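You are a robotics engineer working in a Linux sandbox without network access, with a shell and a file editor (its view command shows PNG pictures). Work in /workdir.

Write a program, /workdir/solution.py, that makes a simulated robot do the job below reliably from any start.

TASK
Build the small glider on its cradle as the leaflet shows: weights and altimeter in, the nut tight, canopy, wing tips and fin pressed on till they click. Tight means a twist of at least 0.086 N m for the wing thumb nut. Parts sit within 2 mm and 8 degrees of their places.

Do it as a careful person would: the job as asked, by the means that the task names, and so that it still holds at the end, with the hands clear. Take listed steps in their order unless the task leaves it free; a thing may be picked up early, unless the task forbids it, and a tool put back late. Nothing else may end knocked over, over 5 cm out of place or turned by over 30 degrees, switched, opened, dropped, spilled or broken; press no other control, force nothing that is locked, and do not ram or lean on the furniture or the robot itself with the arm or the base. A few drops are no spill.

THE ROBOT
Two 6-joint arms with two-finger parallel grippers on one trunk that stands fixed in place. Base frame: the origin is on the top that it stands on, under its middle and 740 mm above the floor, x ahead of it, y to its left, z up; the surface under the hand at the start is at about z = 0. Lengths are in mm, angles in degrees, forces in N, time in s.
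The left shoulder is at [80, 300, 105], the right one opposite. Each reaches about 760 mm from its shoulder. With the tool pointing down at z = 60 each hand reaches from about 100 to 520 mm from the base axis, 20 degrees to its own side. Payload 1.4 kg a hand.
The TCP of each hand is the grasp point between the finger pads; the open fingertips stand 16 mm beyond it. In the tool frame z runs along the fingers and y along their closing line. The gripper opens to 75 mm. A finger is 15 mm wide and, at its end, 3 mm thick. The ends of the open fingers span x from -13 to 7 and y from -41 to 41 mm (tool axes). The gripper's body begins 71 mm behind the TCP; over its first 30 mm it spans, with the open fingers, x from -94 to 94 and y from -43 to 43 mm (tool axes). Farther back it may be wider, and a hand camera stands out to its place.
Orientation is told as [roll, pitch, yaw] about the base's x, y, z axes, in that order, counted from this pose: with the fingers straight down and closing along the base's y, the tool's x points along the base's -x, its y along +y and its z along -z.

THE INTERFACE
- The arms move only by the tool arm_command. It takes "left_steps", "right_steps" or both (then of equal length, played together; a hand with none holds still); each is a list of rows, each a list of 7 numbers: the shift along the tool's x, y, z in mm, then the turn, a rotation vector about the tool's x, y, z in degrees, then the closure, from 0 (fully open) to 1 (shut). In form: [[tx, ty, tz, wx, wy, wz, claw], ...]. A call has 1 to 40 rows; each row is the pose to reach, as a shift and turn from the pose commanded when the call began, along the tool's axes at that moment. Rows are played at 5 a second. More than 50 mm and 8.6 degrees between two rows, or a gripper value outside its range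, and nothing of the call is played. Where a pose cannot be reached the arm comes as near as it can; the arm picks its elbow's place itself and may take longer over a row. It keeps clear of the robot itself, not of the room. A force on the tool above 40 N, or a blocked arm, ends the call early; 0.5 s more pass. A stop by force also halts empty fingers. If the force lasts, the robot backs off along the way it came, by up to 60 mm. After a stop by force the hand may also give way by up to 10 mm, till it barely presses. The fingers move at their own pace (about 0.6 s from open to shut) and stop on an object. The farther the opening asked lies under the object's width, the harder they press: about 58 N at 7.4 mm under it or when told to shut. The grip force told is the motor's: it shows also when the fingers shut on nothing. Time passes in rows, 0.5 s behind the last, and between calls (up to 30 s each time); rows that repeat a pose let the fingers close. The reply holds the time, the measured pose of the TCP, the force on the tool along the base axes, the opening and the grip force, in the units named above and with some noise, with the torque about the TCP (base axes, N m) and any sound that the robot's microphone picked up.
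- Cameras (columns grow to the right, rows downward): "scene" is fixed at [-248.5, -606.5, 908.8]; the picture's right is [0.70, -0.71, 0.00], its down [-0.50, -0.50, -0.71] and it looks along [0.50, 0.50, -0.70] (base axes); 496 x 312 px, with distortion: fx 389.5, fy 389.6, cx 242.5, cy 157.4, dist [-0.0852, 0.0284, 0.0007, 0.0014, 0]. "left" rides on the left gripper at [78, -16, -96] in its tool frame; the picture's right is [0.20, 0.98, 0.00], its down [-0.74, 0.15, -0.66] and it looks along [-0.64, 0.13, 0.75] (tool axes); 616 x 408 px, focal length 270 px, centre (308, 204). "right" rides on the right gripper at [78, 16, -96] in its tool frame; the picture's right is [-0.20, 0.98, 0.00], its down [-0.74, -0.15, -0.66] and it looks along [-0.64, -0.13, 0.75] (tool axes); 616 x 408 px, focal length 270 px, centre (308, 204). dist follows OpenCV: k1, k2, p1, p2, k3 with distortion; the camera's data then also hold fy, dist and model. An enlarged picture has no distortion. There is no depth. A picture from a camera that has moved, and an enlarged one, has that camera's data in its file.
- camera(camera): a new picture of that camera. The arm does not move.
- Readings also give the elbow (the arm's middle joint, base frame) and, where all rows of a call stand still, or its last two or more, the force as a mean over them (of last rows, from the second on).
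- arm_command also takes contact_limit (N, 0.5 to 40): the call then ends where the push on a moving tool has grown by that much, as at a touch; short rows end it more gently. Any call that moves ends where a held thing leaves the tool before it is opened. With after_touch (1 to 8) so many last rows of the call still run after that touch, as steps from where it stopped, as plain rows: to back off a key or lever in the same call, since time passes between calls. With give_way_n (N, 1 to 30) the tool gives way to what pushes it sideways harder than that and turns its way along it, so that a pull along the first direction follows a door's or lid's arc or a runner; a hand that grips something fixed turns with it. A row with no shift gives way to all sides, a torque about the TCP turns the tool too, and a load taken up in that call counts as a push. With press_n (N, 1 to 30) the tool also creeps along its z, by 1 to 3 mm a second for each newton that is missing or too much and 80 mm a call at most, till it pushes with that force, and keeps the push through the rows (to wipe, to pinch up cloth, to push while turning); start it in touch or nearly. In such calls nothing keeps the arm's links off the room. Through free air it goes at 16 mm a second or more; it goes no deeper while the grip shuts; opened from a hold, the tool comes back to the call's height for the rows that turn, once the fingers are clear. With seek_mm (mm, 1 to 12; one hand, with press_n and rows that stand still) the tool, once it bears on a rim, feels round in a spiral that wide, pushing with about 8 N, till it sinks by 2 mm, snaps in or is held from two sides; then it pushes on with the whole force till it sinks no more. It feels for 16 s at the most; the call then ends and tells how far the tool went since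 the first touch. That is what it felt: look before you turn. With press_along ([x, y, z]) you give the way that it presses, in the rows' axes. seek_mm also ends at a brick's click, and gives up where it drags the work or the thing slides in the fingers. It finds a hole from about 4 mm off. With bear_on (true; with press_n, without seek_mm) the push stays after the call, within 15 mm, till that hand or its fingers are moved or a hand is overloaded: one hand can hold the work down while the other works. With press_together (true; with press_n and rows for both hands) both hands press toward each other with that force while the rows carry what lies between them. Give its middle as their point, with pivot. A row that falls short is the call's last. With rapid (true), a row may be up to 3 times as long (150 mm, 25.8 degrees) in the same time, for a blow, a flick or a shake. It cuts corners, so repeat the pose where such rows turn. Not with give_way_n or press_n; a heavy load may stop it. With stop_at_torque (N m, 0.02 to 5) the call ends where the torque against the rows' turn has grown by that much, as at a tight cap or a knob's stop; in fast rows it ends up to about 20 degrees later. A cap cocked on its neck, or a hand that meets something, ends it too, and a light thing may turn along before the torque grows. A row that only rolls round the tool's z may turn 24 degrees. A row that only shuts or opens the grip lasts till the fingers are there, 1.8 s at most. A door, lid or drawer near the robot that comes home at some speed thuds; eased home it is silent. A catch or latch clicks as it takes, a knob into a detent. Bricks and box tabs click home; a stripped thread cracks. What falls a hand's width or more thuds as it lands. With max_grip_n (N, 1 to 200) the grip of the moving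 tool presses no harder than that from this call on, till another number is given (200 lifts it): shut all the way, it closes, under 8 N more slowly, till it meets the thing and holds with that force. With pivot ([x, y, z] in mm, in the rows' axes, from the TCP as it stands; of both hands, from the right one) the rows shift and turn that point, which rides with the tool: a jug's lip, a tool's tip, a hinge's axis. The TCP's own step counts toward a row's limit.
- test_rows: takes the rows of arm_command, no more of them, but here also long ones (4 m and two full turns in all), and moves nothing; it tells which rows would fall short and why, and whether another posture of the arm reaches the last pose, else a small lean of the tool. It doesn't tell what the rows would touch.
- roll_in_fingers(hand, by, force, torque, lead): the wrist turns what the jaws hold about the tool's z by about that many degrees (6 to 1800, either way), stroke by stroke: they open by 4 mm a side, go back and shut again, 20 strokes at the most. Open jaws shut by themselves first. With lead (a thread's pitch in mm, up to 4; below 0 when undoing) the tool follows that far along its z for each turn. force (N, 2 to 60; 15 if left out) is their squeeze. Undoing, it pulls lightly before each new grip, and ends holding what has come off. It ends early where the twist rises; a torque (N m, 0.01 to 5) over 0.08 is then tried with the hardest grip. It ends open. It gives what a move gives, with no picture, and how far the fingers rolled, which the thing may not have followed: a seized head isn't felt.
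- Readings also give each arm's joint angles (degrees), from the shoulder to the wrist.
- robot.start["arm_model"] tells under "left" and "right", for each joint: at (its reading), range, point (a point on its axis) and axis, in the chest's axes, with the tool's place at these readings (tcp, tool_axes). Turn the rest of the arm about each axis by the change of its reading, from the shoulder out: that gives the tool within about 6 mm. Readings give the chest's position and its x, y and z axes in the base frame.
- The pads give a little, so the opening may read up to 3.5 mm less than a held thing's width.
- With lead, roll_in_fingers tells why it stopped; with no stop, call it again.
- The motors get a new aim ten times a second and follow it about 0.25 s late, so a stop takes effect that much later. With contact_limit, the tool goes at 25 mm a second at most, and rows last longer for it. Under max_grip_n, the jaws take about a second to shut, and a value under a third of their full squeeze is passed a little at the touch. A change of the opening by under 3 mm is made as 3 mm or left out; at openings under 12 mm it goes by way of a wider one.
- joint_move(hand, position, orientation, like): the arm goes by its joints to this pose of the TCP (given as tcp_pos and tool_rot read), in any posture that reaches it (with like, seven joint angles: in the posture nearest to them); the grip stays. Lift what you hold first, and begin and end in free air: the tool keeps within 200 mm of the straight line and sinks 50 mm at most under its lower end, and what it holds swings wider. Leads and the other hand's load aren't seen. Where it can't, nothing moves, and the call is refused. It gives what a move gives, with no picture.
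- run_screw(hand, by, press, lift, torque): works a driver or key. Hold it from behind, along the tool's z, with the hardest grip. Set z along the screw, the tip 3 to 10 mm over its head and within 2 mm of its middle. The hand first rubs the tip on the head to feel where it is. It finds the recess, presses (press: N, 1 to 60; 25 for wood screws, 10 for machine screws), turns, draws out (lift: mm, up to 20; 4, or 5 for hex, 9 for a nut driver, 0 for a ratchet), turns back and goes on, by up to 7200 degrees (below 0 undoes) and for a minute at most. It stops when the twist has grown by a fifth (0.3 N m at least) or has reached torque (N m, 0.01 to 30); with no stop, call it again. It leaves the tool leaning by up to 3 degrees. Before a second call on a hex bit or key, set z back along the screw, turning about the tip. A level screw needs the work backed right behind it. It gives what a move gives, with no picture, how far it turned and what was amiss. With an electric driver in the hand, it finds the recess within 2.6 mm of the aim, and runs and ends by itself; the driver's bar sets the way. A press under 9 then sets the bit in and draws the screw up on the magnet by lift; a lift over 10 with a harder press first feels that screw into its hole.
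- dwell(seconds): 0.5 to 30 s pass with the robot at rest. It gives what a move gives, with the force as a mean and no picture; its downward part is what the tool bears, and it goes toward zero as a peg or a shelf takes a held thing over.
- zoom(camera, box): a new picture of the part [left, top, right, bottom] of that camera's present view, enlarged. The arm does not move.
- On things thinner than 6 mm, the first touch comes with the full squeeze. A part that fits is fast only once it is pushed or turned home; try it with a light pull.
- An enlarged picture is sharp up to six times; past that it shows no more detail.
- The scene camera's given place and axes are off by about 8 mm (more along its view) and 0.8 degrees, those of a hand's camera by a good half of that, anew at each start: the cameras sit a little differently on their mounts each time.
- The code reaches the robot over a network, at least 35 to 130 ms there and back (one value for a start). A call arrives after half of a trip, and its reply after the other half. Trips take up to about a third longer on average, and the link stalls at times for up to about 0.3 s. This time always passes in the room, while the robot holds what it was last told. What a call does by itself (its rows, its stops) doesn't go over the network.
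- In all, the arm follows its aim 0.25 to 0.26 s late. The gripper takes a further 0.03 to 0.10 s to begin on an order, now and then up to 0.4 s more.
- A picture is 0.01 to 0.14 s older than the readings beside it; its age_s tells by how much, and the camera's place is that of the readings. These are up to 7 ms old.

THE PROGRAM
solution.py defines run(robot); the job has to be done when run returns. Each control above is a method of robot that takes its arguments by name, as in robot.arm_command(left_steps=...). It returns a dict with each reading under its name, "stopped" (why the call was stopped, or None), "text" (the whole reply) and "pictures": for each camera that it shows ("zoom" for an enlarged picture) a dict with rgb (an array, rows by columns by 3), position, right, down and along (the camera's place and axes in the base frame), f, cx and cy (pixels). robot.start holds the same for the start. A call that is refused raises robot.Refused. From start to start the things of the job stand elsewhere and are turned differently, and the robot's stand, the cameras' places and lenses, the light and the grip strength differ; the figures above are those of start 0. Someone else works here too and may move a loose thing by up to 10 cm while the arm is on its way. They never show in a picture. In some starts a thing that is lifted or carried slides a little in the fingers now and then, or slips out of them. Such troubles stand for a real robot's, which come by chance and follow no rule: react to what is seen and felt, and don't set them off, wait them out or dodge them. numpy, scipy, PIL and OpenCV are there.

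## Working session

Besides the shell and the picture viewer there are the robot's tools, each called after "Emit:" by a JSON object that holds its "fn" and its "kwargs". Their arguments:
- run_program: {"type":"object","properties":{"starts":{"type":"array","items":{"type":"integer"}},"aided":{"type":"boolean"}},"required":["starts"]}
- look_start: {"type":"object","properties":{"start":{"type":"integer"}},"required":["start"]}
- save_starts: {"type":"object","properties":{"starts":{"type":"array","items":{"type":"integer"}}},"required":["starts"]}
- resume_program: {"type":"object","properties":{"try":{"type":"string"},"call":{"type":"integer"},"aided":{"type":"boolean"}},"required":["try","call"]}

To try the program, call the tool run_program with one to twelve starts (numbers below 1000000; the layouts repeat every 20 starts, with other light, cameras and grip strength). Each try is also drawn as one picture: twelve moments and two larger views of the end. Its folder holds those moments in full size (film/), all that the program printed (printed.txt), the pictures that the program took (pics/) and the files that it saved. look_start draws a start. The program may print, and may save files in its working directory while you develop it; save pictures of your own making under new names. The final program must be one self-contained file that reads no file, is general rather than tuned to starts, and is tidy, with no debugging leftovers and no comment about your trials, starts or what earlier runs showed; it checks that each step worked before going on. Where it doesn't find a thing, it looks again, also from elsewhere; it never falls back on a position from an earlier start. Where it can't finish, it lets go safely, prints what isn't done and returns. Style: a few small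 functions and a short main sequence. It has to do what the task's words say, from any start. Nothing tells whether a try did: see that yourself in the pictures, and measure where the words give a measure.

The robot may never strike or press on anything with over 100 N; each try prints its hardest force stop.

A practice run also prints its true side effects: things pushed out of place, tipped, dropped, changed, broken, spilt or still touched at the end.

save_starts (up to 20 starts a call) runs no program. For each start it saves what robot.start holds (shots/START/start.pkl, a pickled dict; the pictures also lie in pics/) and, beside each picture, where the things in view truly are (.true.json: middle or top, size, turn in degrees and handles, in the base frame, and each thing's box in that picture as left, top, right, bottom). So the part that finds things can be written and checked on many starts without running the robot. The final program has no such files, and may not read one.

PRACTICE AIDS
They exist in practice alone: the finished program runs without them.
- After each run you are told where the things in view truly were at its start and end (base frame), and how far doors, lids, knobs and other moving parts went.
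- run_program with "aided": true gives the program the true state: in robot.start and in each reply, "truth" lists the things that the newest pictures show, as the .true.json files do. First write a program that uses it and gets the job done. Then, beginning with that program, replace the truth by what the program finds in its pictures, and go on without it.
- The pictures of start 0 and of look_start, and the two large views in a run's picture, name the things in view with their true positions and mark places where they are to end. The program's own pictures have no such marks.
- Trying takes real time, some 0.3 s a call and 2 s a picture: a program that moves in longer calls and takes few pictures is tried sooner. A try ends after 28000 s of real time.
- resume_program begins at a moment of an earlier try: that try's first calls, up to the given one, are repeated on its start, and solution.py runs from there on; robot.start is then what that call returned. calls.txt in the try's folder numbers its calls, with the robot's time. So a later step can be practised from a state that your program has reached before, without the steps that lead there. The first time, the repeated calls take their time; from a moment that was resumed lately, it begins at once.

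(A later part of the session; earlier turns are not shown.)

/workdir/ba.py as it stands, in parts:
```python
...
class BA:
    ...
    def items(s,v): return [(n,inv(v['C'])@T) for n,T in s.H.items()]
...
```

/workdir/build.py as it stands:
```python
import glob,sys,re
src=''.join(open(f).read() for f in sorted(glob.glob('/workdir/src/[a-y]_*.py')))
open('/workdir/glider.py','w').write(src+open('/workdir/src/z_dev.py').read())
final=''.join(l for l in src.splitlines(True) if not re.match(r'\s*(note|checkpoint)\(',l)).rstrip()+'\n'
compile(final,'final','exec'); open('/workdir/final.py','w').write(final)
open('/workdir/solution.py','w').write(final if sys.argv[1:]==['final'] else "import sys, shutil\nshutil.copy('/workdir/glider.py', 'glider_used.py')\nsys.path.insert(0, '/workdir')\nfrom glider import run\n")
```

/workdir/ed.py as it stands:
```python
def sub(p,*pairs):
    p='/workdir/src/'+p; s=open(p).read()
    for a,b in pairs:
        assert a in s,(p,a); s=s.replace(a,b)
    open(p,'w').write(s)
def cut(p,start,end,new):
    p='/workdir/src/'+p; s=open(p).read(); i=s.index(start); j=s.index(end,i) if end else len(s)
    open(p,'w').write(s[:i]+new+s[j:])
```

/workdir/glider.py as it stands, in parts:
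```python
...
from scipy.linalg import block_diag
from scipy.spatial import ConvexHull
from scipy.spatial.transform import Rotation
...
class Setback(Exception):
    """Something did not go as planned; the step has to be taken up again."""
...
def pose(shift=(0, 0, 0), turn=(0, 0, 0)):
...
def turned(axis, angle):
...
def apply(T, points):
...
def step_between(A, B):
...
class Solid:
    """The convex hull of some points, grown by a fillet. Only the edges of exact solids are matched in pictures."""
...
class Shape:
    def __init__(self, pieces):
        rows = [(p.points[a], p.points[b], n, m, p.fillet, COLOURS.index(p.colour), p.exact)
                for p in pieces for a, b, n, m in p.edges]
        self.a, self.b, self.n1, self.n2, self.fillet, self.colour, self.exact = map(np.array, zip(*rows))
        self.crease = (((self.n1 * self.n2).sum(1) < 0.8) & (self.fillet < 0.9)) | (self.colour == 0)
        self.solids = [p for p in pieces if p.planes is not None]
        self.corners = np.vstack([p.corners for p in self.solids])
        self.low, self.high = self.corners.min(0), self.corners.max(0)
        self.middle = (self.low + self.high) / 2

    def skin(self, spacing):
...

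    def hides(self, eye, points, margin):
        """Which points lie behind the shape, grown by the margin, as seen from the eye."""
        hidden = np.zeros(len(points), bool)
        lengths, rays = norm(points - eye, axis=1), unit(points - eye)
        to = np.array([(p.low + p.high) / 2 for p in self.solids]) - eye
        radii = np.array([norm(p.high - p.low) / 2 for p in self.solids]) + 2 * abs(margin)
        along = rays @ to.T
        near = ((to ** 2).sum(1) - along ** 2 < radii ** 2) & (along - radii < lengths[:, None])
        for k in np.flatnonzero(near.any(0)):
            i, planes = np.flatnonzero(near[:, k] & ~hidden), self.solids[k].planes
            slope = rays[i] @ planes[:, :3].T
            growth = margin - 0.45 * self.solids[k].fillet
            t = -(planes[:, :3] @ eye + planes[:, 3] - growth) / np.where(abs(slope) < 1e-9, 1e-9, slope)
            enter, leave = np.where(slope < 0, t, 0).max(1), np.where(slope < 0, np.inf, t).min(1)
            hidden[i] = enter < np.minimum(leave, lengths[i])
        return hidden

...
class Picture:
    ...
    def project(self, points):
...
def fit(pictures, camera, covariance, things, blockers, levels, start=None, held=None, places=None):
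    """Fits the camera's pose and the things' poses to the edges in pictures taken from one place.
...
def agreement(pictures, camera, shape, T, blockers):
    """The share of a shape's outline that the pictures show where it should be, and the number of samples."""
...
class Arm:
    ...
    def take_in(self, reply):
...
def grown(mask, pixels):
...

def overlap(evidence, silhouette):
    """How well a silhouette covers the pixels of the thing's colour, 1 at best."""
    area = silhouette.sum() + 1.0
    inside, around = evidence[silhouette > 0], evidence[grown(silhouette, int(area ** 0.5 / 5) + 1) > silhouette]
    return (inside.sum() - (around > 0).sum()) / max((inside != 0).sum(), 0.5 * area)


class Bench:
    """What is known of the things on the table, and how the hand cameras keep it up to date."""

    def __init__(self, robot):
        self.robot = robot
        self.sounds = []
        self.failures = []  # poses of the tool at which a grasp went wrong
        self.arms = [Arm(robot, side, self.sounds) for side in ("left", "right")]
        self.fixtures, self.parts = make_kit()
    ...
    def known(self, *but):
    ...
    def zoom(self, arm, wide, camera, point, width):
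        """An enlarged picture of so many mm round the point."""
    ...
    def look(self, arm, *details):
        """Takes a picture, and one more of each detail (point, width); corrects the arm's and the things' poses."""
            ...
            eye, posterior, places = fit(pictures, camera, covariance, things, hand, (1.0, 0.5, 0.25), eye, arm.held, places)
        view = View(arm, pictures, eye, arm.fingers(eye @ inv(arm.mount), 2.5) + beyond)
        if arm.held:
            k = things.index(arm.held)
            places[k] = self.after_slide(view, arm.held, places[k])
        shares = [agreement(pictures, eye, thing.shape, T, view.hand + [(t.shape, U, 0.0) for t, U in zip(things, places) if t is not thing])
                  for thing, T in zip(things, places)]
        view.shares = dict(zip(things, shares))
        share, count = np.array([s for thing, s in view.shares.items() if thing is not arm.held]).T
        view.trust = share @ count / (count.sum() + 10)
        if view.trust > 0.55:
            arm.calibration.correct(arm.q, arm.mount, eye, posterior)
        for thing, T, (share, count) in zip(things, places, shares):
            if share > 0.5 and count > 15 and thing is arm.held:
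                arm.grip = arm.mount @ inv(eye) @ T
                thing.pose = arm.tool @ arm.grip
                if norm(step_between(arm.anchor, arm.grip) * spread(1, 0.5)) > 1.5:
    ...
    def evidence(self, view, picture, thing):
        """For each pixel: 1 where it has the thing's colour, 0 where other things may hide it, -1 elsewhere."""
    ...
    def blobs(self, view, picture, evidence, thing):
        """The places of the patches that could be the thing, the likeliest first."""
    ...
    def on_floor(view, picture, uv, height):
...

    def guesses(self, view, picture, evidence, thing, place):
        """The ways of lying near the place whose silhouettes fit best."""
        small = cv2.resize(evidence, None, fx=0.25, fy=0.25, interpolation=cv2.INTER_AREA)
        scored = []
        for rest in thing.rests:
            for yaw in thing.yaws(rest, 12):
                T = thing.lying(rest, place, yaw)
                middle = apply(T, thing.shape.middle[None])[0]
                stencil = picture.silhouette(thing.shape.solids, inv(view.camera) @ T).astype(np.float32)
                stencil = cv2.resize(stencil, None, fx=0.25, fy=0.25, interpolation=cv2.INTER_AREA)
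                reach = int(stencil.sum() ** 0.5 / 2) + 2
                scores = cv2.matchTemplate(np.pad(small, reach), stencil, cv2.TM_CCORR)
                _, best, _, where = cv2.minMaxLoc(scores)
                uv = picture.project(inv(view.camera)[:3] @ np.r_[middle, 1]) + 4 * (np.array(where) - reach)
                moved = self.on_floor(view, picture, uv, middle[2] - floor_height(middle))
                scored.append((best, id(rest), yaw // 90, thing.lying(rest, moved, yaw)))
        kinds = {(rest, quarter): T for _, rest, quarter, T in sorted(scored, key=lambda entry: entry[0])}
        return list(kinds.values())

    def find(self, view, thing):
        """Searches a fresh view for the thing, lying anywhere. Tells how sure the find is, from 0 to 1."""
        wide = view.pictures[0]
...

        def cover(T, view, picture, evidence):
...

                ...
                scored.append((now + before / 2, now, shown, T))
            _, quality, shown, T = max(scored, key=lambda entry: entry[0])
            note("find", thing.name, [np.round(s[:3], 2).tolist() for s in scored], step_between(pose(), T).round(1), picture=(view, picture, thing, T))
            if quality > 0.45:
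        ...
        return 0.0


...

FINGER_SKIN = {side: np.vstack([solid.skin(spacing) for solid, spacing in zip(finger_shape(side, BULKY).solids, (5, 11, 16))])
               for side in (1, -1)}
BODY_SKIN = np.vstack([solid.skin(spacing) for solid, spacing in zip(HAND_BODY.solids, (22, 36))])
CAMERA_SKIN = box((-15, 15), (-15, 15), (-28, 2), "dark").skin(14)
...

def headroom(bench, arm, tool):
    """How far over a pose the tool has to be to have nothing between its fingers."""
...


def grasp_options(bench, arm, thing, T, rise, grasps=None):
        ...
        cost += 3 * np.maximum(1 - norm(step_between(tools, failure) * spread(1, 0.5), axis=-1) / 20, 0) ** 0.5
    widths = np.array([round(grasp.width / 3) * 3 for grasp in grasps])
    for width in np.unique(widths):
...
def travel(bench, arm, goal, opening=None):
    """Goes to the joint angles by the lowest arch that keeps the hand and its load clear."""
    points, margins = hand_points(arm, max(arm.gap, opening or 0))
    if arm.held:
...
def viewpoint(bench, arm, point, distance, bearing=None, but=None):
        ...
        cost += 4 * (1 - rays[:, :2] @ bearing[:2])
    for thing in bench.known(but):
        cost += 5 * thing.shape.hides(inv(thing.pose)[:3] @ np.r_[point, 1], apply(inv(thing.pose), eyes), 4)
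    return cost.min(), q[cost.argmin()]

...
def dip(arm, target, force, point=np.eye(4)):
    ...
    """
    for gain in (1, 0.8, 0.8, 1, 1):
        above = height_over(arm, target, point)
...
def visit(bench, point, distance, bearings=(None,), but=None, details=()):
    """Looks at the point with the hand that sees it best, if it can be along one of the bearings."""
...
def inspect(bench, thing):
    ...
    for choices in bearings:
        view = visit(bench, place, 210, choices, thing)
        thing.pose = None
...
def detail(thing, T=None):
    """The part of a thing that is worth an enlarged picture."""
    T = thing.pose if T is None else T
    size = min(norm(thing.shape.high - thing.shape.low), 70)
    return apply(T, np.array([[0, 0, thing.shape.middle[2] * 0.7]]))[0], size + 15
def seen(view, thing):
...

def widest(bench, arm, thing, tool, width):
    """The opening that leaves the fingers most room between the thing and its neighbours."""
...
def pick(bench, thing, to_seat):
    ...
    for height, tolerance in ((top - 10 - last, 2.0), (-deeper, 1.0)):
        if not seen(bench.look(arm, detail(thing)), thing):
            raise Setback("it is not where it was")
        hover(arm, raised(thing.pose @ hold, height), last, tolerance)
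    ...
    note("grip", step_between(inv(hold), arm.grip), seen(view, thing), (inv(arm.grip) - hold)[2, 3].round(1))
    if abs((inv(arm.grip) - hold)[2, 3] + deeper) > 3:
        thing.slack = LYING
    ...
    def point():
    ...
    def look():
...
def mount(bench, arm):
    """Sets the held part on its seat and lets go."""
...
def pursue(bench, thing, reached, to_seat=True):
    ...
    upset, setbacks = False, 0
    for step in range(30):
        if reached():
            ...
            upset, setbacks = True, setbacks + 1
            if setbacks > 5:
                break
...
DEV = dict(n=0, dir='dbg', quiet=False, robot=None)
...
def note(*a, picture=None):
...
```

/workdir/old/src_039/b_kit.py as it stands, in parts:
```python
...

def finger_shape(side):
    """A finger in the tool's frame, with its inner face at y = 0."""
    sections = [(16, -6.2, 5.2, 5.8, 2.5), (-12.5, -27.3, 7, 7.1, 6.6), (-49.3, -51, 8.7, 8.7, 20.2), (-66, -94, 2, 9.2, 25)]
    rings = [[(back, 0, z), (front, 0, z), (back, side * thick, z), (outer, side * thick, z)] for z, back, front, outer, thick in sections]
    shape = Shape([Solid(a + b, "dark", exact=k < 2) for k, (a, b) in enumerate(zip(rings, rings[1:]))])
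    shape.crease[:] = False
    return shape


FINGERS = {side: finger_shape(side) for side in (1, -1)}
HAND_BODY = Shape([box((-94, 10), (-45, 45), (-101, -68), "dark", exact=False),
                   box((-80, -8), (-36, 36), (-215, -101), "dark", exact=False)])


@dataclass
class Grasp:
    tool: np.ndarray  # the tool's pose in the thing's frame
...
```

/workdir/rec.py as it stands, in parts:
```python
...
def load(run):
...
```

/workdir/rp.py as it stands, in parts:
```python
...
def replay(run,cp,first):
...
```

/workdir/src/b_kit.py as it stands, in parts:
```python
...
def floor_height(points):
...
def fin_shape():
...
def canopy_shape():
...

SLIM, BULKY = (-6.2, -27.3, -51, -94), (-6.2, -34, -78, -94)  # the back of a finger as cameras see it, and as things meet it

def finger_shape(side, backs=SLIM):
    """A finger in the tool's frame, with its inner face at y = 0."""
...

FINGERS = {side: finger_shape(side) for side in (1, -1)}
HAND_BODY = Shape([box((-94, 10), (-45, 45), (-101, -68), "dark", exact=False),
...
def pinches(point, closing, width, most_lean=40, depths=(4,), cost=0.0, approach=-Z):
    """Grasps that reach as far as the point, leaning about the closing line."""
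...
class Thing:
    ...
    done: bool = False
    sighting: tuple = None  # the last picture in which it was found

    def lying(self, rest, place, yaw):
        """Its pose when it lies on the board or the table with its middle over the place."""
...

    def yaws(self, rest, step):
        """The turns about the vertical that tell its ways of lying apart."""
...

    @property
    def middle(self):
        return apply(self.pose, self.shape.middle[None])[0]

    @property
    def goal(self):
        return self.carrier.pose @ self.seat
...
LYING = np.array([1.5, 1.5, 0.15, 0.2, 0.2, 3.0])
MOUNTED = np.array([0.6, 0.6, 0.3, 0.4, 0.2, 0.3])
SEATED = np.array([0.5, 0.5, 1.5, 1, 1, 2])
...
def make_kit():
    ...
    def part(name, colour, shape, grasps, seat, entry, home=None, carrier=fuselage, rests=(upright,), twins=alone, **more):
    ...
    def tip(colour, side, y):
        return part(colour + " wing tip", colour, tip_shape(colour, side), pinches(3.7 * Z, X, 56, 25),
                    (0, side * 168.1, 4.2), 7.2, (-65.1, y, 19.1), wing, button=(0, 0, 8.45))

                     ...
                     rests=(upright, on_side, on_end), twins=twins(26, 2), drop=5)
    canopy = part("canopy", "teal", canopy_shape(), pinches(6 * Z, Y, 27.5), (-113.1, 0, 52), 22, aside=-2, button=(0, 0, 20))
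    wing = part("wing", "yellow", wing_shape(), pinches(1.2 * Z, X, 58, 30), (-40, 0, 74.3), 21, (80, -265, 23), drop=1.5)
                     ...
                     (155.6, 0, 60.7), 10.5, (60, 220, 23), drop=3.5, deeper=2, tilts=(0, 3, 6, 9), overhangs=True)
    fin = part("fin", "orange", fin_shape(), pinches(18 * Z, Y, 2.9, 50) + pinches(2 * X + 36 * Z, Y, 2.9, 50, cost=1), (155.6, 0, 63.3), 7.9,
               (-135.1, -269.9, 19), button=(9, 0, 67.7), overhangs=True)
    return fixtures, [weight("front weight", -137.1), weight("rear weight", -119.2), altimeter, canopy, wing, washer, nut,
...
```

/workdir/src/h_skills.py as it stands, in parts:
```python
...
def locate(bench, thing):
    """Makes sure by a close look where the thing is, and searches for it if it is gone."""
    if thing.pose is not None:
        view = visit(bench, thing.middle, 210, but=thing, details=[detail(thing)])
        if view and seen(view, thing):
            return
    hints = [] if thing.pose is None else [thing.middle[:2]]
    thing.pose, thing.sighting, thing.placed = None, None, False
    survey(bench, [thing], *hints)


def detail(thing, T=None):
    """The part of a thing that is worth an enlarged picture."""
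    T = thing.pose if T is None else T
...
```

```bash
cd /workdir && cp -r src old/src_042 && cat > e.py <<'E'
from ed import *
sub('a_geom.py',('from scipy.spatial import ConvexHull','from scipy.optimize import linprog\nfrom scipy.spatial import ConvexHull'),
('''    def hides(self, eye''','''    def top(self, T, points):
        """The height of the shape's upper side over or under the points, at the pose T; 0 beside it."""
        heights = np.zeros(len(points))
        for solid in self.solids:
            planes = solid.planes @ inv(T)
            rise = np.where(abs(planes[:, 2]) < 1e-6, 1e-6, planes[:, 2])
            limits = -(points[:, :2] @ planes[:, :2].T + planes[:, 3]) / rise
            high, low = np.where(rise > 0, limits, np.inf).min(1), np.where(rise < 0, limits, -np.inf).max(1)
            heights = np.where(high > low, np.maximum(heights, high), heights)
        return heights

    def hides(self, eye'''))
cut('b_kit.py','SLIM, BULKY','FINGERS =','''def finger_shape(side):
    """A finger in the tool's frame, with its inner face at y = 0."""
    sections = (16, -6.2, 5.2, 5.8, 2.5), (-12.5, -27.3, 7, 7.1, 6.6), (-49.3, -51, 8.7, 8.7, 20.2), (-66, -94, 2, 9.2, 25)
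    rings = [[(back, 0, z), (front, 0, z), (back, side * thick, z), (outer, side * thick, z)] for z, back, front, outer, thick in sections]
    shape = Shape([Solid(a + b, "dark", exact=k < 2) for k, (a, b) in enumerate(zip(rings, rings[1:]))])
    shape.crease[:] = False
    return shape


def finger_hull(side):
    """The room that a finger takes up."""
    sections = (16, -6.2, 5.8, 2.5), (-49.3, -78, 8.7, 20.7), (-66, -94, 9.2, 25)
    return Solid([(x, side * y, z) for z, back, front, thick in sections for x in (back, front) for y in (0, thick)], "dark")


''')
sub('b_kit.py',
('''    def yaws(self''','''    def settled(self, T, things):
        """The pose in which it comes to rest on the things when it is lowered from above the pose T."""
        skin = self.shape.skin(7)
        for _ in range(3):
            points, middle = apply(T, skin), apply(T, self.shape.middle[None])[0]
            ground = np.max([floor_height(points), *[thing.shape.top(thing.pose, points) for thing in things]], 0)
            levers = np.c_[np.ones(len(points)), points[:, :2] - middle[:2]]
            lift, a, b = linprog(X, -levers, points[:, 2] - ground, bounds=[(None, None), (-0.2, 0.2), (-0.2, 0.2)]).x
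            T = pose(middle + lift * Z, np.degrees([b, -a, 0])) @ pose(-middle) @ T
        return T

    def yaws(self'''),
('''(-65.1, y, 19.1), wing, button=(0, 0, 8.45))''','''(-65.1, y, 19.1), wing, [turned(X, -side * 22.1)], button=(0, 0, 8.45))'''),
('''    canopy = part("canopy", "teal", canopy_shape(), pinches(6 * Z, Y, 27.5), (-113.1, 0, 52), 22, aside=-2, button=(0, 0, 20))''',
'''    grasps = [grasp for x in (0, -18, 18) for grasp in pinches(6 * Z + x * X, Y, 27.5, cost=abs(x) / 9)]
    canopy = part("canopy", "teal", canopy_shape(), grasps, (-113.1, 0, 52), 22, aside=-2, button=(0, 0, 20))'''),
('''    fin = part("fin", "orange", fin_shape(), pinches(18 * Z, Y, 2.9, 50) + pinches(2 * X + 36 * Z, Y, 2.9, 50, cost=1), (155.6, 0, 63.3), 7.9,
               (-135.1, -269.9, 19), button=(9, 0, 67.7), overhangs=True)''',
'''    grasps = pinches(18 * Z, Y, 2.9, 50) + pinches(2 * X + 36 * Z, Y, 2.9, 50, cost=1)
    grasps += [grasp for way in (Y, -Y) for grasp in pinches(6.5 * Z + 4.5 * way, X, 48, 50, cost=4, approach=way)]
    fin = part("fin", "orange", fin_shape(), grasps, (155.6, 0, 63.3), 7.9, (-135.1, -269.9, 19),
               rests=turned(X, np.array([0, 94.9, -94.9])), button=(9, 0, 67.7), overhangs=True)'''))
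cut('f_plan.py','FINGER_SKIN =','BODY_SKIN','''FINGER_SKIN = {side: np.vstack([(fine := finger_hull(side).skin(4.5))[fine[:, 2] > -5], finger_hull(side).skin(8)]) for side in (1, -1)}
''') if 0 else None
cut('f_plan.py','FINGER_SKIN =','BODY_SKIN','''def finger_skin(side):
    """Points on a finger's flank and rims, closer together at its tip."""
    fine, coarse = finger_hull(side).skin(4), finger_hull(side).skin(7)
    return np.vstack([fine[fine[:, 2] > -2], coarse[(coarse[:, 2] <= -2) & (abs(coarse[:, 1]) > 0.1)]])


FINGER_SKIN = {side: finger_skin(side) for side in (1, -1)}
''')
sub('f_plan.py',('max(arm.gap, opening or 0))','arm.gap if opening is None else opening)'),
('''    widths = np.array''','''    cost += 2 * obscured(bench.known(thing), apply(T, thing.shape.middle[None])[0], tools[..., :3, :] @ arm.mount[:, 3] + 15 * Z)
    widths = np.array'''),
('''def headroom''','''def obscured(things, point, eyes):
    """From which of the eyes the things hide the point."""
    flat = eyes.reshape(-1, 3)
    hidden = [thing.shape.hides(inv(thing.pose)[:3] @ np.r_[point, 1], apply(inv(thing.pose), flat), 3) for thing in things]
    return np.any(hidden, 0).reshape(eyes.shape[:-1])


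def headroom'''),
('''    for thing in bench.known(but):
        cost += 5 * thing.shape.hides(inv(thing.pose)[:3] @ np.r_[point, 1], apply(inv(thing.pose), eyes), 4)
''','''    cost += 5 * obscured(bench.known(but), point, eyes)
'''))
sub('g_move.py',('for gain in (1, 0.8, 0.8, 1, 1):','for gain in (0.75, 0.8, 0.8, 1, 1, 1):'))
sub('h_skills.py',('''def widest(''','''def missing(view, thing):
    return view.shares[thing][1] > 15 and not seen(view, thing)


def widest('''),
('''        if not seen(bench.look(arm, detail(thing)), thing):
            raise Setback("it is not where it was")''','''        if missing(bench.look(arm, detail(thing)), thing):
            raise Setback("it is not where it was")'''),
('''    if abs((inv(arm.grip) - hold)[2, 3] + deeper) > 3:''','''    if not -4 < (inv(arm.grip) - hold)[2, 3] + deeper < 3:'''),
('''view = visit(bench, place, 210, choices, thing)''','''view = visit(bench, place, max(210, 0.8 * thing.shape.size), choices, thing)'''),
('min(norm(thing.shape.high - thing.shape.low), 70)','min(thing.shape.size, 70)'))
sub('a_geom.py',('self.middle = (self.low + self.high) / 2\n','self.middle, self.size = (self.low + self.high) / 2, norm(self.high - self.low)\n'))
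sub('e_see.py',('''[s for thing, s in view.shares.items() if thing is not arm.held]''','''[s for thing, s in view.shares.items() if thing in self.fixtures or (s[0] > 0.3 and thing is not arm.held)]'''))
cut('e_see.py','    def guesses',None,'''    def matched(self, view, picture, small, thing, T):
        """The pose T, shifted along the floor to where its silhouette best fits the shrunk evidence; and how well."""
        middle = apply(T, thing.shape.middle[None])[0]
        stencil = cv2.resize(picture.silhouette(thing.coloured, inv(view.camera) @ T).astype(np.float32), None,
                             fx=0.25, fy=0.25, interpolation=cv2.INTER_AREA)
        reach = int(stencil.sum() ** 0.5 * 0.7) + 2
        _, best, _, where = cv2.minMaxLoc(cv2.matchTemplate(np.pad(small, reach), stencil, cv2.TM_CCORR))
        uv = picture.project(inv(view.camera)[:3] @ np.r_[middle, 1]) + 4 * (np.array(where) - reach)
        return best, pose(self.on_floor(view, picture, uv, middle[2] - floor_height(middle)) - middle) @ T

    def guesses(self, view, picture, evidence, thing, place):
        """The ways of lying on the floor near the place whose silhouettes fit best."""
        small = cv2.resize(evidence, None, fx=0.25, fy=0.25, interpolation=cv2.INTER_AREA)
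        scored = [(*self.matched(view, picture, small, thing, thing.lying(rest, place, yaw)), (k, yaw // 90))
                  for k, rest in enumerate(thing.rests) for yaw in thing.yaws(rest, 12)]
        kinds = {kind: T for _, T, kind in sorted(scored, key=lambda entry: entry[0])}
        poses = [self.matched(view, picture, small, thing, T)[1] for T in kinds.values()]
        return sorted(poses, key=lambda T: -cover(thing, T, view, picture, evidence))[:4]

    def perched(self, view, thing, T):
        """Poses that look like T from the camera, but in which the thing rests on other things."""
        eye, middle = view.camera[:3, 3], apply(T, thing.shape.middle[None])[0]
        poses = {}
        for lift in (5, 25, 50, 75):
            for _ in range(2):
                U = thing.settled(pose((eye - middle) * lift / (eye - middle)[2]) @ T, self.known(thing))
                lift = apply(U, thing.shape.middle[None])[0, 2] - middle[2]
            poses[round(lift / 2)] = U
        return [U for level, U in poses.items() if level > 0]

    def judge(self, sighting, thing, T, slack):
        """Fits a guessed pose to the picture. Tells its rank, how well it fits, how much of it is in view, and the pose."""
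        view, picture, _ = sighting
        blockers, guess = self.blockers(view, thing), Thing("guess", thing.shape, T, slack)
        levels = [level for level in (8, 4) if level < thing.shape.size / 20] + [2, 1, 0.5]
        T = fit([picture], view.camera, 1e-6 * np.eye(6), [guess], blockers, levels)[2][0]
        share, count = agreement([picture], view.camera, thing.shape, T, blockers)
        shown = count / max(agreement([picture], view.camera, thing.shape, T, [])[1], 1)
        quality = (cover(thing, T, *sighting) + share) / 2
        before = max(cover(thing, T, *thing.sighting), 0) if thing.sighting else 0
        return quality + before / 2, quality, shown, T

    def find(self, view, thing):
        """Searches a fresh view for the thing, lying anywhere. Tells how sure the find is, from 0 to 1."""
        wide = view.pictures[0]
        for place in self.blobs(view, wide, self.evidence(view, wide, thing), thing)[:3]:
            picture = self.zoom(view.arm, wide, view.camera, place, 1.3 * thing.shape.size + 15)
            sighting = view, picture, self.evidence(view, picture, thing)
            guesses = self.guesses(*sighting, thing, place)
            scored = [self.judge(sighting, thing, T, FLAT) for T in guesses]
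            if max(scored, key=lambda entry: entry[0])[1] < 0.88:
                scored += [self.judge(sighting, thing, U, PERCHED) for T in guesses for U in self.perched(view, thing, T)]
            _, quality, shown, T = max(scored, key=lambda entry: entry[0] - 0.06 * (entry[3][2, 3] > 0 and 0))
            note("find", thing.name, [np.round(s[:3], 2).tolist() for s in sorted(scored, key=lambda s: -s[0])[:3]], step_between(pose(), T).round(1), picture=(view, picture, thing, T))
            if quality > 0.45:
                thing.pose, thing.slack, thing.sighting = T, LYING, sighting
                return min(quality, shown)
        return 0.0


''')
sub('e_see.py',('''            _, quality, shown, T = max(scored, key=lambda entry: entry[0] - 0.06 * (entry[3][2, 3] > 0 and 0))
''','''            _, quality, shown, T = max(scored, key=lambda entry: entry[0])
'''),
('return quality + before / 2, quality, shown, T','return quality + before / 2 - 0.06 * (slack is PERCHED), quality, shown, T'))
cut('e_see.py','def overlap','class Bench','''def cover(thing, T, view, picture, evidence):
    """How well the thing at the pose T covers the pixels of its colour, 1 at best."""
    silhouette = picture.silhouette(thing.coloured, inv(view.camera) @ T)
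    area = silhouette.sum() + 1.0
    inside, around = evidence[silhouette > 0], evidence[grown(silhouette, int(area ** 0.5 / 5) + 1) > silhouette]
    return (inside.sum() - (around > 0).sum()) / max((inside != 0).sum(), 0.5 * area)


''')
sub('b_kit.py',('''    @property
    def goal''','''    @property
    def coloured(self):
        return [solid for solid in self.shape.solids if solid.colour == self.colour]

    @property
    def goal'''),
('MOUNTED =','''FLAT = np.array([4.5, 4.5, 0.15, 0.2, 0.2, 9.0])
PERCHED = np.array([4.5, 4.5, 1, 2, 2, 9.0])
MOUNTED ='''))
sub('i_main.py',('range(30)','range(40)'),('setbacks > 5','setbacks > 7'))
E
python e.py && python build.py && cat rp.py && python -c "
from glider import *
print(len(FINGER_SKIN[1]),len(BODY_SKIN),len(CAMERA_SKIN))"
```

```text
# offline replay: bench,robot=replay(run,checkpoint,first_call_of_run)
from glider import *
import glider, glob, rec
class Replay:
    def __init__(s,calls,count): s.calls=calls; s.count=count; s.start={}
    def __getattr__(s,name):
        def call(**kw):
            n,k,r=s.calls.pop(0); s.count+=1
            assert n==name,(n,name,s.count); s.kw=k
            return r
        return call
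def replay(run,cp,first):
    data=rec.load(run)[1:]
    robot=Replay(data,0); bench=resume(robot,run,cp); robot.calls=data[robot.count-first:]
    DEV['robot']=robot; DEV['dir']='/workdir/pics/rp'
    return bench,robot
def advance(bench,robot):
    "plays recorded moves up to the next picture; returns the arm that takes it"
    while robot.calls[0][0]!='camera':
        n,k,r=robot.calls.pop(0); robot.count+=1
        for a in bench.arms:
            if a.side+'_steps' in k or k.get('hand')==a.side: a.take_in(r)
    return bench.arms[robot.calls[0][1]['camera']=='right']
def relook(bench,robot):
    arm=advance(bench,robot); n=0
    while robot.calls[1+n][0]=='zoom': n+=1
    return arm,bench.look(arm,*[(np.zeros(3),50)]*n)
236 100 26
```

```bash
cd /workdir && ls runs/042_start65/cp_p[34]* && cat > t.py <<'E'
from rp import *
import time
b,R=replay('042_start65','p4_0',0)
w=b.wing
for a in b.arms: a.held=None
w.pose=None; w.sighting=None
data=rec.load('042_start65')
R.calls=data[R.count+1:]
def skip():
    while not(R.calls[0][0]=='dwell' and R.calls[1][0]=='camera'):
        n,k,r=R.calls.pop(0); R.count+=1
        for a in b.arms:
            if a.side+'_steps' in k or k.get('hand')==a.side: a.take_in(r)
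    return b.arms[R.calls[1][1]['camera']=='right']
DEV['quiet']=False
for i in range(14):
    arm=skip(); w.pose=None; w.sighting=None
    v=b.look(arm)
    if R.calls[0][0]=='zoom' and i:
        t=time.time()
        try: print('  ->',b.find(v,w),time.time()-t)
        except AssertionError as e: print('no zoom')
E
python t.py 2>&1 | cut -c1-200
```

```text
runs/042_start65/cp_p3_0.pkl
runs/042_start65/cp_p3_1.pkl
runs/042_start65/cp_p3_5.pkl
runs/042_start65/cp_p3_6.pkl
runs/042_start65/cp_p3_7.pkl
runs/042_start65/cp_p4_0.pkl
[372]  look #79 r trust 0.70 [ 0.9 -0.3  0.7  0.1 -0.2 -0.1] board:0.63/154 
[376]  look #80 r trust 0.76 [-0.6  0.3  0.1 -0.1  0.1 -0.1]  
[377] find wing [[0.77, 0.83, 0.99], [0.76, 0.82, 0.99], [0.73, 0.79, 1.0]] [  77.9 -240.4   22.8   -0.     1.6   -0.5] #81
  -> 0.8303564828862267 2.3648955821990967
[380]  look #82 r trust 0.82 [0.5 1.5 0.7 0.  0.  0.3]  
[383]  look #83 r trust 0.52 [-0.6  0.2 -0.3  0.  -0.  -0.2] board:0.52/152 
[386]  look #84 r trust 0.68 [-1.8  0.9 -0.4  0.2  0.2  0.1] board:0.50/58 
[387] find wing [[0.39, 0.39, 1.0], [0.38, 0.44, 1.0], [0.34, 0.4, 1.0]] [  81.4 -159.9    9.     0.1   -0.1   -0.1] #85
  -> 0.0 2.320709228515625
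[391]  look #86 r trust 0.80 [-0.1  1.1  0.5 -0.   0.1  0.1]  
[392] find wing [[0.48, 0.54, 1.0], [0.47, 0.53, 1.0], [0.42, 0.42, 1.0]] [  78.  -353.1   22.7    2.     2.6  179.3] #87
  -> 0.5376577646208104 2.1919469833374023
[396]  look #88 r trust 0.69 [-0.6  0.2 -0.3 -0.   0.  -0.2] board:0.49/58 
[397] find wing [[0.4, 0.4, 1.0], [0.38, 0.38, 1.0], [0.38, 0.44, 1.0]] [  81.3 -159.3    9.    -0.    -0.1   -0.1] #89
  -> 0.0 2.3847668170928955
[401]  look #90 l trust 0.90 [-0.5  0.1 -0.4 -0.  -0.   0.1]  
[404]  look #91 l trust 0.90 [-0.1 -0.8 -0.  -0.  -0.  -0.3]  
[408]  look #92 r trust 0.86 [-0.2  0.3  0.1 -0.1 -0.  -0.2]  
[411]  look #93 r trust 0.86 [-0.8  1.2 -0.1  0.  -0.   0.4]  
[412] find wing [[0.83, 0.89, 1.0], [0.82, 0.88, 1.0], [0.8, 0.86, 1.0]] [  77.8 -240.6   23.3   -0.2    1.5   -0.7] #94
  -> 0.8863902416094016 2.223562479019165
[415]  look #95 r trust 0.74 [-1.3  0.4  0.1  0.2  0.   0.1] board:0.51/60 
[418]  look #96 r trust 0.28 [ 0.4 -0.3 -0.1  0.  -0.1 -0.2] board:0.31/92 
[421]  look #97 r trust 0.74 [-0.3 -1.   0.3  0.  -0.   0. ] board:0.55/61 
[422] find wing [[0.8, 0.86, 0.98], [0.8, 0.86, 0.98], [0.77, 0.83, 1.0]] [  77.9 -241.8   22.3    0.     0.6   -0.5] #98
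  -> 0.8649824960070756 2.2615883350372314
```

```bash
cd /workdir && python lg.py 042_start65 'find canopy' | cut -c1-190; grep -h "find canopy" runs/039_start81/log.txt runs/041_start45/log.txt runs/041_start53/log.txt runs/038*/log.txt | sed 's/\[\[.*\]\]//' | cut -c1-100; sed -i 's/sorted(scored, key=lambda s: -s\[0\])\[:3\]\]/sorted(scored, key=lambda s: -s[0])[:3]], "flipped %.2f" % max([s[0] for s in scored if s[3][:3, 0] @ T[:3, 0] < 0] + [0])/' src/e_see.py; python build.py; python t.py 2>&1 | grep find | cut -c1-200
```

```text
[18] find canopy [[0.94, 0.94, 1.0], [0.84, 0.84, 1.0], [0.42, 0.42, 1.0], [0.45, 0.45, 1.0]] [-138.4 189.3 8.8 -0. -0. -172.3] #6
[32] find canopy [[1.32, 0.89, 1.0], [1.01, 0.62, 1.0], [0.92, 0.58, 1.0], [1.32, 0.89, 1.0]] [-140. 189.5 8.7 -0. -0. -172.2] #12
[259] find canopy [[0.86, 0.86, 1.0], [0.8, 0.8, 1.0], [0.02, 0.02, 0.8], [-0.02, -0.02, 0.78]] [-106.4 188.2 8.8 -0. -0. 42.6] #60
[263] find canopy [[1.33, 0.97, 1.0], [1.02, 0.72, 1.0], [0.13, 0.13, 1.0], [0.08, 0.08, 0.79]] [-106.1 188.1 8.7 0. -0. 43. ] #62
[19] find canopy  [-53.5 230.6   8.7  -0.1   0.1  90. ] #7
[37] find canopy  [-53.5 229.8   8.7   0.    0.   90.4] #16
[19] find canopy  [-138.9  189.2    8.8   -0.    -0.  -172.2] #7
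[33] find canopy  [-140.1  189.6    8.7    0.    -0.1 -172.2] #13
[32] find canopy  [-142.9  275.4    8.8    0.     0.    75. ] #13
[44] find canopy  [-142.4  275.8    8.7    0.1    0.    74.8] #19
[16] find canopy  [-53.5 230.4   8.7  -0.1   0.1  89.8] #7
[30] find canopy  [-53.7 229.9   8.7   0.    0.   90.5] #16
[17] find canopy  [-132.4  214.8    8.8    0.    -0.  -105. ] #8
[27] find canopy  [-132.4  213.7    8.8    0.     0.  -105. ] #14
[377] find wing [[0.77, 0.83, 0.99], [0.76, 0.82, 0.99], [0.73, 0.79, 1.0]] flipped 0.73 [  77.9 -240.4   22.8   -0.     1.6   -0.5] #81
[387] find wing [[0.39, 0.39, 1.0], [0.38, 0.44, 1.0], [0.34, 0.4, 1.0]] flipped 0.34 [  81.4 -159.9    9.     0.1   -0.1   -0.1] #85
[392] find wing [[0.48, 0.54, 1.0], [0.47, 0.53, 1.0], [0.42, 0.42, 1.0]] flipped 0.47 [  78.  -353.1   22.7    2.     2.6  179.3] #87
[397] find wing [[0.4, 0.4, 1.0], [0.38, 0.38, 1.0], [0.38, 0.44, 1.0]] flipped 0.38 [  81.3 -159.3    9.    -0.    -0.1   -0.1] #89
[412] find wing [[0.83, 0.89, 1.0], [0.82, 0.88, 1.0], [0.8, 0.86, 1.0]] flipped 0.80 [  77.8 -240.6   23.3   -0.2    1.5   -0.7] #94
[422] find wing [[0.8, 0.86, 0.98], [0.8, 0.86, 0.98], [0.77, 0.83, 1.0]] flipped 0.77 [  77.9 -241.8   22.3    0.     0.6   -0.5] #98
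```

```bash
cd /workdir && cat > e.py <<'E'
from ed import *
sub('b_kit.py',('    sighting: tuple = None','    facing: tuple = (0, 0, 0)  # where its x pointed before it was lost\n    sighting: tuple = None'))
sub('e_see.py',('return quality + before / 2 - 0.06','return quality + before / 2 + 0.03 * T[:3, 0] @ thing.facing - 0.06'))
sub('h_skills.py',('''    if thing.pose is not None:
        view = visit(bench, thing.middle, 210, but=thing, details=[detail(thing)])
        if view and seen(view, thing):
            return
    hints = [] if thing.pose is None else [thing.middle[:2]]
''','''    hints = []
    if thing.pose is not None:
        view = visit(bench, thing.middle, 210, but=thing, details=[detail(thing)])
        if view and seen(view, thing):
            return
        hints, thing.facing = [thing.middle[:2]], thing.pose[:3, 0]
'''))
E
python e.py && python build.py; (python tplan.py 0 1 2 3 4 5 6 7 8 9 > /tmp/a.txt &  python tplan.py 10 11 12 13 14 15 16 17 18 19 > /tmp/b.txt; wait); cat /tmp/a.txt /tmp/b.txt
```

```text
0 [363. -50.] fron:l5 rear:r0 alti:l10 cano:r0 wing:r10 wash:r10 nut:r10 gree:l5 red :r0 tail:r40 fin:r0>(-140,105,-19)r30 19s
1 [ 413. -100.] fron: rear: alti:l25 cano:r20 wing:r10 wash:r10 nut:r10 gree:l10 red :r0 tail:r45 fin:r30 9s
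2 [ 413. -100.] fron:l30 rear:r0 alti:l15 cano:l25 wing:r10 wash:r10 nut:r15 gree:l10 red :r0 tail:r45 fin:r30 26s
3 [ 413. -100.] fron: rear: alti:r20 cano:l25 wing:r10 wash:r10 nut:l30 gree:l10 red :r0 tail:r45 fin:r30 11s
4 [ 413. -100.] fron: rear: alti:l25 cano:r20 wing:r10 wash:r10 nut:r15 gree:l10 red :r0 tail:r45 fin:r30 5s
5 [413.   0.] fron:l5 rear: alti:l10 cano:l5>(-140,105,40)l10 wing:r20 wash:l15 nut:l40 gree:l5 red :r5 tail:l0>(-170,90,-100)r35 fin:r45 26s
6 [363. -50.] fron:l30>(-140,105,0L)l30 rear: alti:l25 cano:l10 wing:r10 wash:r10 nut:r10 gree:l5 red :r0 tail:r40 fin:r0>(-140,105,-19)r30 81s
7 [363. -50.] fron: rear: alti:l15 cano:l10 wing:r10 wash:r10 nut:r10 gree:l5 red :r0 tail:r40 fin:r0>(-140,105,-19)r30 11s
8 [413.   0.] fron: rear: alti:l10 cano:l20 wing:r20 wash:l15 nut:r10 gree:l5 red :r5 tail:l0>(-170,90,-100)r35 fin:r45 12s
9 [ 413. -100.] fron: rear: alti:r15 cano:l0>(-140,105,0)r0 wing:r10 wash:r10 nut:r5 gree:l10 red :r0 tail:r45 fin:r30 5s
10 [ 413. -150.] fron:r0 rear:r0 alti:r20 cano:l20 wing:r0 wash:r5 nut: gree:l15 red :r0 tail:r35 fin:r30 7s
11 [ 413. -100.] fron: rear: alti:l30 cano:l10 wing:r10 wash:r10 nut:r10 gree:l10 red :r0 tail:r45 fin:r30 6s
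12 [ 413. -100.] fron: rear: alti:l25 cano:r20 wing:r10 wash:r10 nut:r10 gree:l10 red :r0 tail:r45 fin:r30 6s
13 [ 363. -100.] fron: rear: alti: cano:l10 wing:r5 wash:r5 nut:FAIL gree:l5 red :r0 tail:r30 fin:r0>(-140,105,0)r25 27s
14 [ 363. -100.] fron:r0 rear:l35 alti:l10 cano:r0 wing:r5 wash:r5 nut:r5 gree:l5 red :r0 tail:r30 fin:r0>(-140,105,0)r25 34s
15 [ 413. -150.] fron: rear: alti:r20 cano:r5 wing:r0 wash:r5 nut: gree:l15 red :r0 tail:r35 fin:r30 1s
16 [ 363. -100.] fron:r0 rear:r0 alti:l20 cano:r0 wing:r5 wash:r5 nut:r5 gree:l5 red :r0 tail:r30 fin:r0>(-140,105,0)r25 16s
17 [413.   0.] fron:l5 rear:l5 alti:l10 cano:l0 wing:r20 wash:l15 nut:FAIL gree:l0 red :r0 tail:l0>(-170,90,-100)r35 fin:r45 39s
18 [363. -50.] fron:r0 rear: alti:l10 cano:l10 wing:r10 wash:r10 nut:l15 gree:l5 red :r0 tail:r40 fin:r0>(-140,105,-19)r30 16s
19 [363. -50.] fron:l5 rear: alti:l50 cano:r10 wing:r10 wash:r10 nut:r10 gree:l5 red :r0 tail:r40 fin:r0>(-140,105,-19)r30 15s
```

Emit:
{"fn": "run_program", "kwargs": {"starts": [57,62,85,34]}}

```text
start 57: the program ran to its end; ended at 1550 s after 1040 calls; force stops 0; side effects: none; picture: runs/043_start57/film.png
truly, at the start (base frame, mm): brass nose weight middle [285.0, 312.0, 22.0], turned -66.0 degrees; altimeter middle [390.0, 96.0, 22.0], turned 92.0 degrees; yellow wing middle [493.0, -265.0, 29.0], turned -90.0 degrees; black wing washer middle [278.0, -110.0, 22.0], turned -90.0 degrees; tailplane middle [473.0, 220.0, 25.0], turned -90.0 degrees; teal canopy middle [328.0, 180.0, 20.0], turned -9.0 degrees; wing thumb nut middle [381.0, -77.0, 16.0], turned 149.0 degrees; green wing tip middle [348.0, 372.0, 38.0], turned -90.0 degrees; red wing tip middle [348.0, -387.0, 38.0], turned -90.0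 degrees; orange fin middle [281.0, -270.0, 53.0], turned -90.0 degrees; small glider leaflet middle [639.0, 315.0, 142.0], turned -90.0 degrees; glider rigging board middle [473.0, 30.0, 37.0], turned -90.0 degrees; white fuselage middle [413.0, 0.0, 65.0], turned -90.0 degrees; red terry cloth middle [327.0, -597.0, 20.0], its own corners [[317.0, -571.0, 3.0], [431.0, -572.0, 3.0], [440.0, -600.0, 3.0], [245.0, -530.0, 3.0]], 26% lying open; orange t-shirt middle [572.0, -590.0, 35.0], its own corners (two of the hem, then the upper outer ends) [[491.0, -585.0, 2.0], [567.0, -567.0, 1.0], [588.0, -688.0, 1.0], [511.0, -517.0, 3.0]], the middle of its top edge [664.0, -643.0, 2.0], 17% lying open
truly, at the end (base frame, mm): yellow wing middle [373.0, 0.0, 80.0], turned -90.0 degrees; tailplane middle [568.0, 0.0, 63.0], turned -90.0 degrees; wing thumb nut middle [380.0, 0.0, 93.0], turned 114.0 degrees; green wing tip middle [373.0, 210.0, 97.0], turned -90.0 degrees; red wing tip middle [374.0, -210.0, 97.0], turned -90.0 degrees; orange fin middle [571.0, 0.0, 98.0], turned -90.0 degrees; red terry cloth middle [327.0, -597.0, 20.0], its own corners [[317.0, -571.0, 3.0], [431.0, -572.0, 3.0], [440.0, -600.0, 3.0], [245.0, -530.0, 3.0]], 26% lying open; small glider leaflet middle [639.0, 315.0, 142.0], turned -90.0 degrees; white fuselage middle [414.0, 0.0, 65.0], turned -90.0 degrees; orange t-shirt middle [572.0, -590.0, 35.0], its own corners (two of the hem, then the upper outer ends) [[491.0, -585.0, 2.0], [567.0, -567.0, 1.0], [588.0, -688.0, 1.0], [511.0, -517.0, 3.0]], the middle of its top edge [664.0, -643.0, 2.0], 17% lying open; glider rigging board middle [473.0, 30.0, 37.0], turned -90.0 degrees; grey sock middle [261.0, -770.0, 29.0], its own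 corners (two of the hem, then the upper outer ends) [[235.0, -806.0, 5.0], [290.0, -754.0, 9.0], [248.0, -735.0, 10.0], [293.0, -729.0, 10.0]], the middle of its top edge [259.0, -809.0, 35.0], 21% lying open
canopy: the hand meets something
tailplane: it is gripped at the wrong height
tailplane: it is gripped at the wrong height
fin: stopped in row 4 (right hand): the arm was blocked; the commanded pose is now the measured one
The glider is built.
real 1819 s, cpu 99 s

start 62: the program ran to its end; ended at 2633 s after 1951 calls; force stops 0; side effects: none; picture: runs/043_start62/film.png
truly, at the start (base frame, mm): brass nose weight middle [134.0, -76.0, 13.0], turned 80.0 degrees; brass nose weight middle [189.0, 35.0, 6.0], turned 90.0 degrees; altimeter middle [412.0, 45.0, 22.0], turned 135.0 degrees; yellow wing middle [493.0, -365.0, 29.0], turned -90.0 degrees; black wing washer middle [278.0, -210.0, 22.0], turned -90.0 degrees; tailplane middle [473.0, 120.0, 25.0], turned -90.0 degrees; teal canopy middle [379.0, 121.0, 20.0], turned -50.0 degrees; wing thumb nut middle [561.0, -372.0, 16.0], turned -152.0 degrees; green wing tip middle [348.0, 272.0, 38.0], turned -90.0 degrees; red wing tip middle [348.0, -487.0, 38.0], turned -90.0 degrees; orange fin middle [281.0, -370.0, 53.0], turned -90.0 degrees; white fuselage middle [413.0, -100.0, 65.0], turned -90.0 degrees; small glider leaflet middle [639.0, 215.0, 142.0], turned -90.0 degrees; glider rigging board middle [473.0, -70.0, 37.0], turned -90.0 degrees; red terry cloth middle [327.0, -697.0, 20.0], its own corners [[317.0, -671.0, 3.0], [431.0, -672.0, 3.0], [440.0, -700.0, 3.0], [245.0, -630.0, 3.0]], 26% lying open; orange t-shirt middle [572.0, -690.0, 35.0], its own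 corners (two of the hem, then the upper outer ends) [[491.0, -685.0, 2.0], [567.0, -667.0, 1.0], [588.0, -788.0, 1.0], [511.0, -617.0, 3.0]], the middle of its top edge [664.0, -743.0, 2.0], 17% lying open
truly, at the end (base frame, mm): brass nose weight middle [295.0, -100.0, 53.0], turned -71.0 degrees; brass nose weight middle [276.0, -99.0, 53.0], turned 8.0 degrees; altimeter middle [271.0, 8.0, 20.0], turned -116.0 degrees; yellow wing middle [493.0, -365.0, 29.0], turned -90.0 degrees; black wing washer middle [278.0, -210.0, 22.0], turned -90.0 degrees; tailplane middle [473.0, 120.0, 25.0], turned -90.0 degrees; teal canopy middle [379.0, 121.0, 20.0], turned -50.0 degrees; wing thumb nut middle [561.0, -372.0, 16.0], turned -152.0 degrees; green wing tip middle [348.0, 272.0, 38.0], turned -90.0 degrees; red wing tip middle [348.0, -486.0, 38.0], turned -90.0 degrees; orange fin middle [281.0, -370.0, 53.0], turned -90.0 degrees; white fuselage middle [414.0, -99.0, 65.0], turned -90.0 degrees; red terry cloth middle [327.0, -697.0, 20.0], its own corners [[317.0, -671.0, 3.0], [431.0, -672.0, 3.0], [440.0, -700.0, 3.0], [245.0, -630.0, 3.0]], 26% lying open; glider rigging board middle [473.0, -70.0, 37.0], turned -90.0 degrees; small glider leaflet middle [639.0, 215.0, 142.0], turned -90.0 degrees
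altimeter: it does not go in
altimeter: it does not go in
altimeter: it does not go in
altimeter: it does not go in
altimeter: it does not go in
altimeter: it does not go in
altimeter: it does not go in
altimeter: it does not go in
giving up on the altimeter
Not done: altimeter, canopy, wing, washer, nut, green wing tip, red wing tip, tailplane, fin
real 3335 s, cpu 150 s

start 85: the program ran to its end; ended at 1643 s after 1099 calls; force stops 0; side effects: none; picture: runs/043_start85/film.png
truly, at the start (base frame, mm): altimeter middle [396.0, 64.0, 22.0], turned 160.0 degrees; yellow wing middle [493.0, -265.0, 29.0], turned -90.0 degrees; black wing washer middle [278.0, -110.0, 22.0], turned -90.0 degrees; tailplane middle [473.0, 220.0, 25.0], turned -90.0 degrees; teal canopy middle [273.0, 189.0, 20.0], turned 98.0 degrees; wing thumb nut middle [543.0, 43.0, 16.0], turned 171.0 degrees; green wing tip middle [348.0, 372.0, 38.0], turned -90.0 degrees; red wing tip middle [348.0, -387.0, 38.0], turned -90.0 degrees; orange fin middle [281.0, -270.0, 53.0], turned -90.0 degrees; small glider leaflet middle [639.0, 315.0, 142.0], turned -90.0 degrees; glider rigging board middle [473.0, 30.0, 37.0], turned -90.0 degrees; white fuselage middle [413.0, 0.0, 65.0], turned -90.0 degrees; red terry cloth middle [327.0, -597.0, 20.0], its own corners [[317.0, -571.0, 3.0], [431.0, -572.0, 3.0], [440.0, -600.0, 3.0], [245.0, -530.0, 3.0]], 26% lying open; orange t-shirt middle [572.0, -590.0, 35.0], its own corners (two of the hem, then the upper outer ends) [[491.0, -585.0, 2.0], [567.0, -567.0, 1.0], [588.0, -688.0, 1.0], [511.0, -517.0, 3.0]], the middle of its top edge [664.0, -643.0, 2.0], 17% lying open
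truly, at the end (base frame, mm): yellow wing middle [373.0, 0.0, 80.0], turned -90.0 degrees; black wing washer middle [379.0, 0.0, 84.0], turned 0.0 degrees; tailplane middle [569.0, 0.0, 63.0], turned -90.0 degrees; teal canopy middle [301.0, 0.0, 63.0], turned -90.0 degrees; wing thumb nut middle [380.0, 0.0, 93.0], turned 115.0 degrees; green wing tip middle [372.0, 210.0, 97.0], turned -90.0 degrees; red wing tip middle [375.0, -210.0, 97.0], turned -89.0 degrees; orange fin middle [571.0, 0.0, 98.0], turned -90.0 degrees; red terry cloth middle [327.0, -597.0, 20.0], its own corners [[317.0, -571.0, 3.0], [431.0, -572.0, 3.0], [440.0, -600.0, 3.0], [245.0, -530.0, 3.0]], 26% lying open; small glider leaflet middle [639.0, 315.0, 142.0], turned -90.0 degrees; white fuselage middle [414.0, 0.0, 65.0], turned -90.0 degrees; orange t-shirt middle [572.0, -590.0, 35.0], its own corners (two of the hem, then the upper outer ends) [[491.0, -585.0, 2.0], [567.0, -567.0, 1.0], [588.0, -688.0, 1.0], [511.0, -517.0, 3.0]], the middle of its top edge [664.0, -643.0, 2.0], 17% lying open; glider rigging board middle [473.0, 30.0, 37.0], turned -90.0 degrees; grey sock middle [261.0, -770.0, 29.0], its own corners (two of the hem, then the upper outer ends) [[235.0, -806.0, 5.0], [290.0, -754.0, 9.0], [248.0, -735.0, 10.0], [293.0, -729.0, 10.0]], the middle of its top edge [259.0, -809.0, 35.0], 21% lying open
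nut: there is no way to grasp it
nut: it does not go in
fin: the arm fell short
fin: stopped in row 4 (right hand): the arm was blocked; the commanded pose is now the measured one
The glider is built.
real 2147 s, cpu 98 s

start 34: the program ran to its end; ended at 1251 s after 837 calls; force stops 0; side effects: none; picture: runs/043_start34/film.png
truly, at the start (base frame, mm): brass nose weight middle [138.0, 64.0, 6.0], turned -90.0 degrees; brass nose weight middle [204.0, -63.0, 22.0], turned 105.0 degrees; altimeter middle [335.0, 27.0, 22.0], turned 82.0 degrees; yellow wing middle [443.0, -365.0, 29.0], turned -90.0 degrees; black wing washer middle [228.0, -210.0, 22.0], turned -90.0 degrees; tailplane middle [423.0, 120.0, 25.0], turned -90.0 degrees; teal canopy middle [217.0, 113.0, 20.0], turned -107.0 degrees; wing thumb nut middle [527.0, -368.0, 16.0], turned 126.0 degrees; green wing tip middle [298.0, 272.0, 38.0], turned -90.0 degrees; red wing tip middle [298.0, -487.0, 38.0], turned -90.0 degrees; orange fin middle [231.0, -370.0, 53.0], turned -90.0 degrees; small glider leaflet middle [589.0, 215.0, 142.0], turned -90.0 degrees; white fuselage middle [363.0, -100.0, 65.0], turned -90.0 degrees; glider rigging board middle [423.0, -70.0, 37.0], turned -90.0 degrees; orange t-shirt middle [522.0, -690.0, 35.0], its own corners (two of the hem, then the upper outer ends) [[441.0, -685.0, 2.0], [517.0, -667.0, 1.0], [538.0, -788.0, 1.0], [461.0, -617.0, 3.0]], the middle of its top edge [614.0, -743.0, 2.0], 17% lying open; red terry cloth middle [277.0, -697.0, 20.0], its own corners [[267.0, -671.0, 3.0], [381.0, -672.0, 3.0], [390.0, -700.0, 3.0], [195.0, -630.0, 3.0]], 26% lying open
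truly, at the end (base frame, mm): yellow wing middle [323.0, -101.0, 80.0], turned -90.0 degrees; black wing washer middle [329.0, -101.0, 84.0], turned -90.0 degrees; tailplane middle [518.0, -100.0, 63.0], turned -90.0 degrees; teal canopy middle [251.0, -100.0, 63.0], turned -90.0 degrees; wing thumb nut middle [330.0, -100.0, 93.0], turned -61.0 degrees; green wing tip middle [324.0, 109.0, 97.0], turned -90.0 degrees; red wing tip middle [322.0, -311.0, 97.0], turned -90.0 degrees; orange fin middle [521.0, -100.0, 98.0], turned -90.0 degrees; white fuselage middle [364.0, -100.0, 65.0], turned -90.0 degrees; small glider leaflet middle [589.0, 215.0, 142.0], turned -90.0 degrees; glider rigging board middle [423.0, -70.0, 37.0], turned -90.0 degrees; red terry cloth middle [277.0, -697.0, 20.0], its own corners [[267.0, -671.0, 3.0], [381.0, -672.0, 3.0], [390.0, -700.0, 3.0], [195.0, -630.0, 3.0]], 26% lying open
rear weight: it is not where it was
The glider is built.
real 1468 s, cpu 104 s
```

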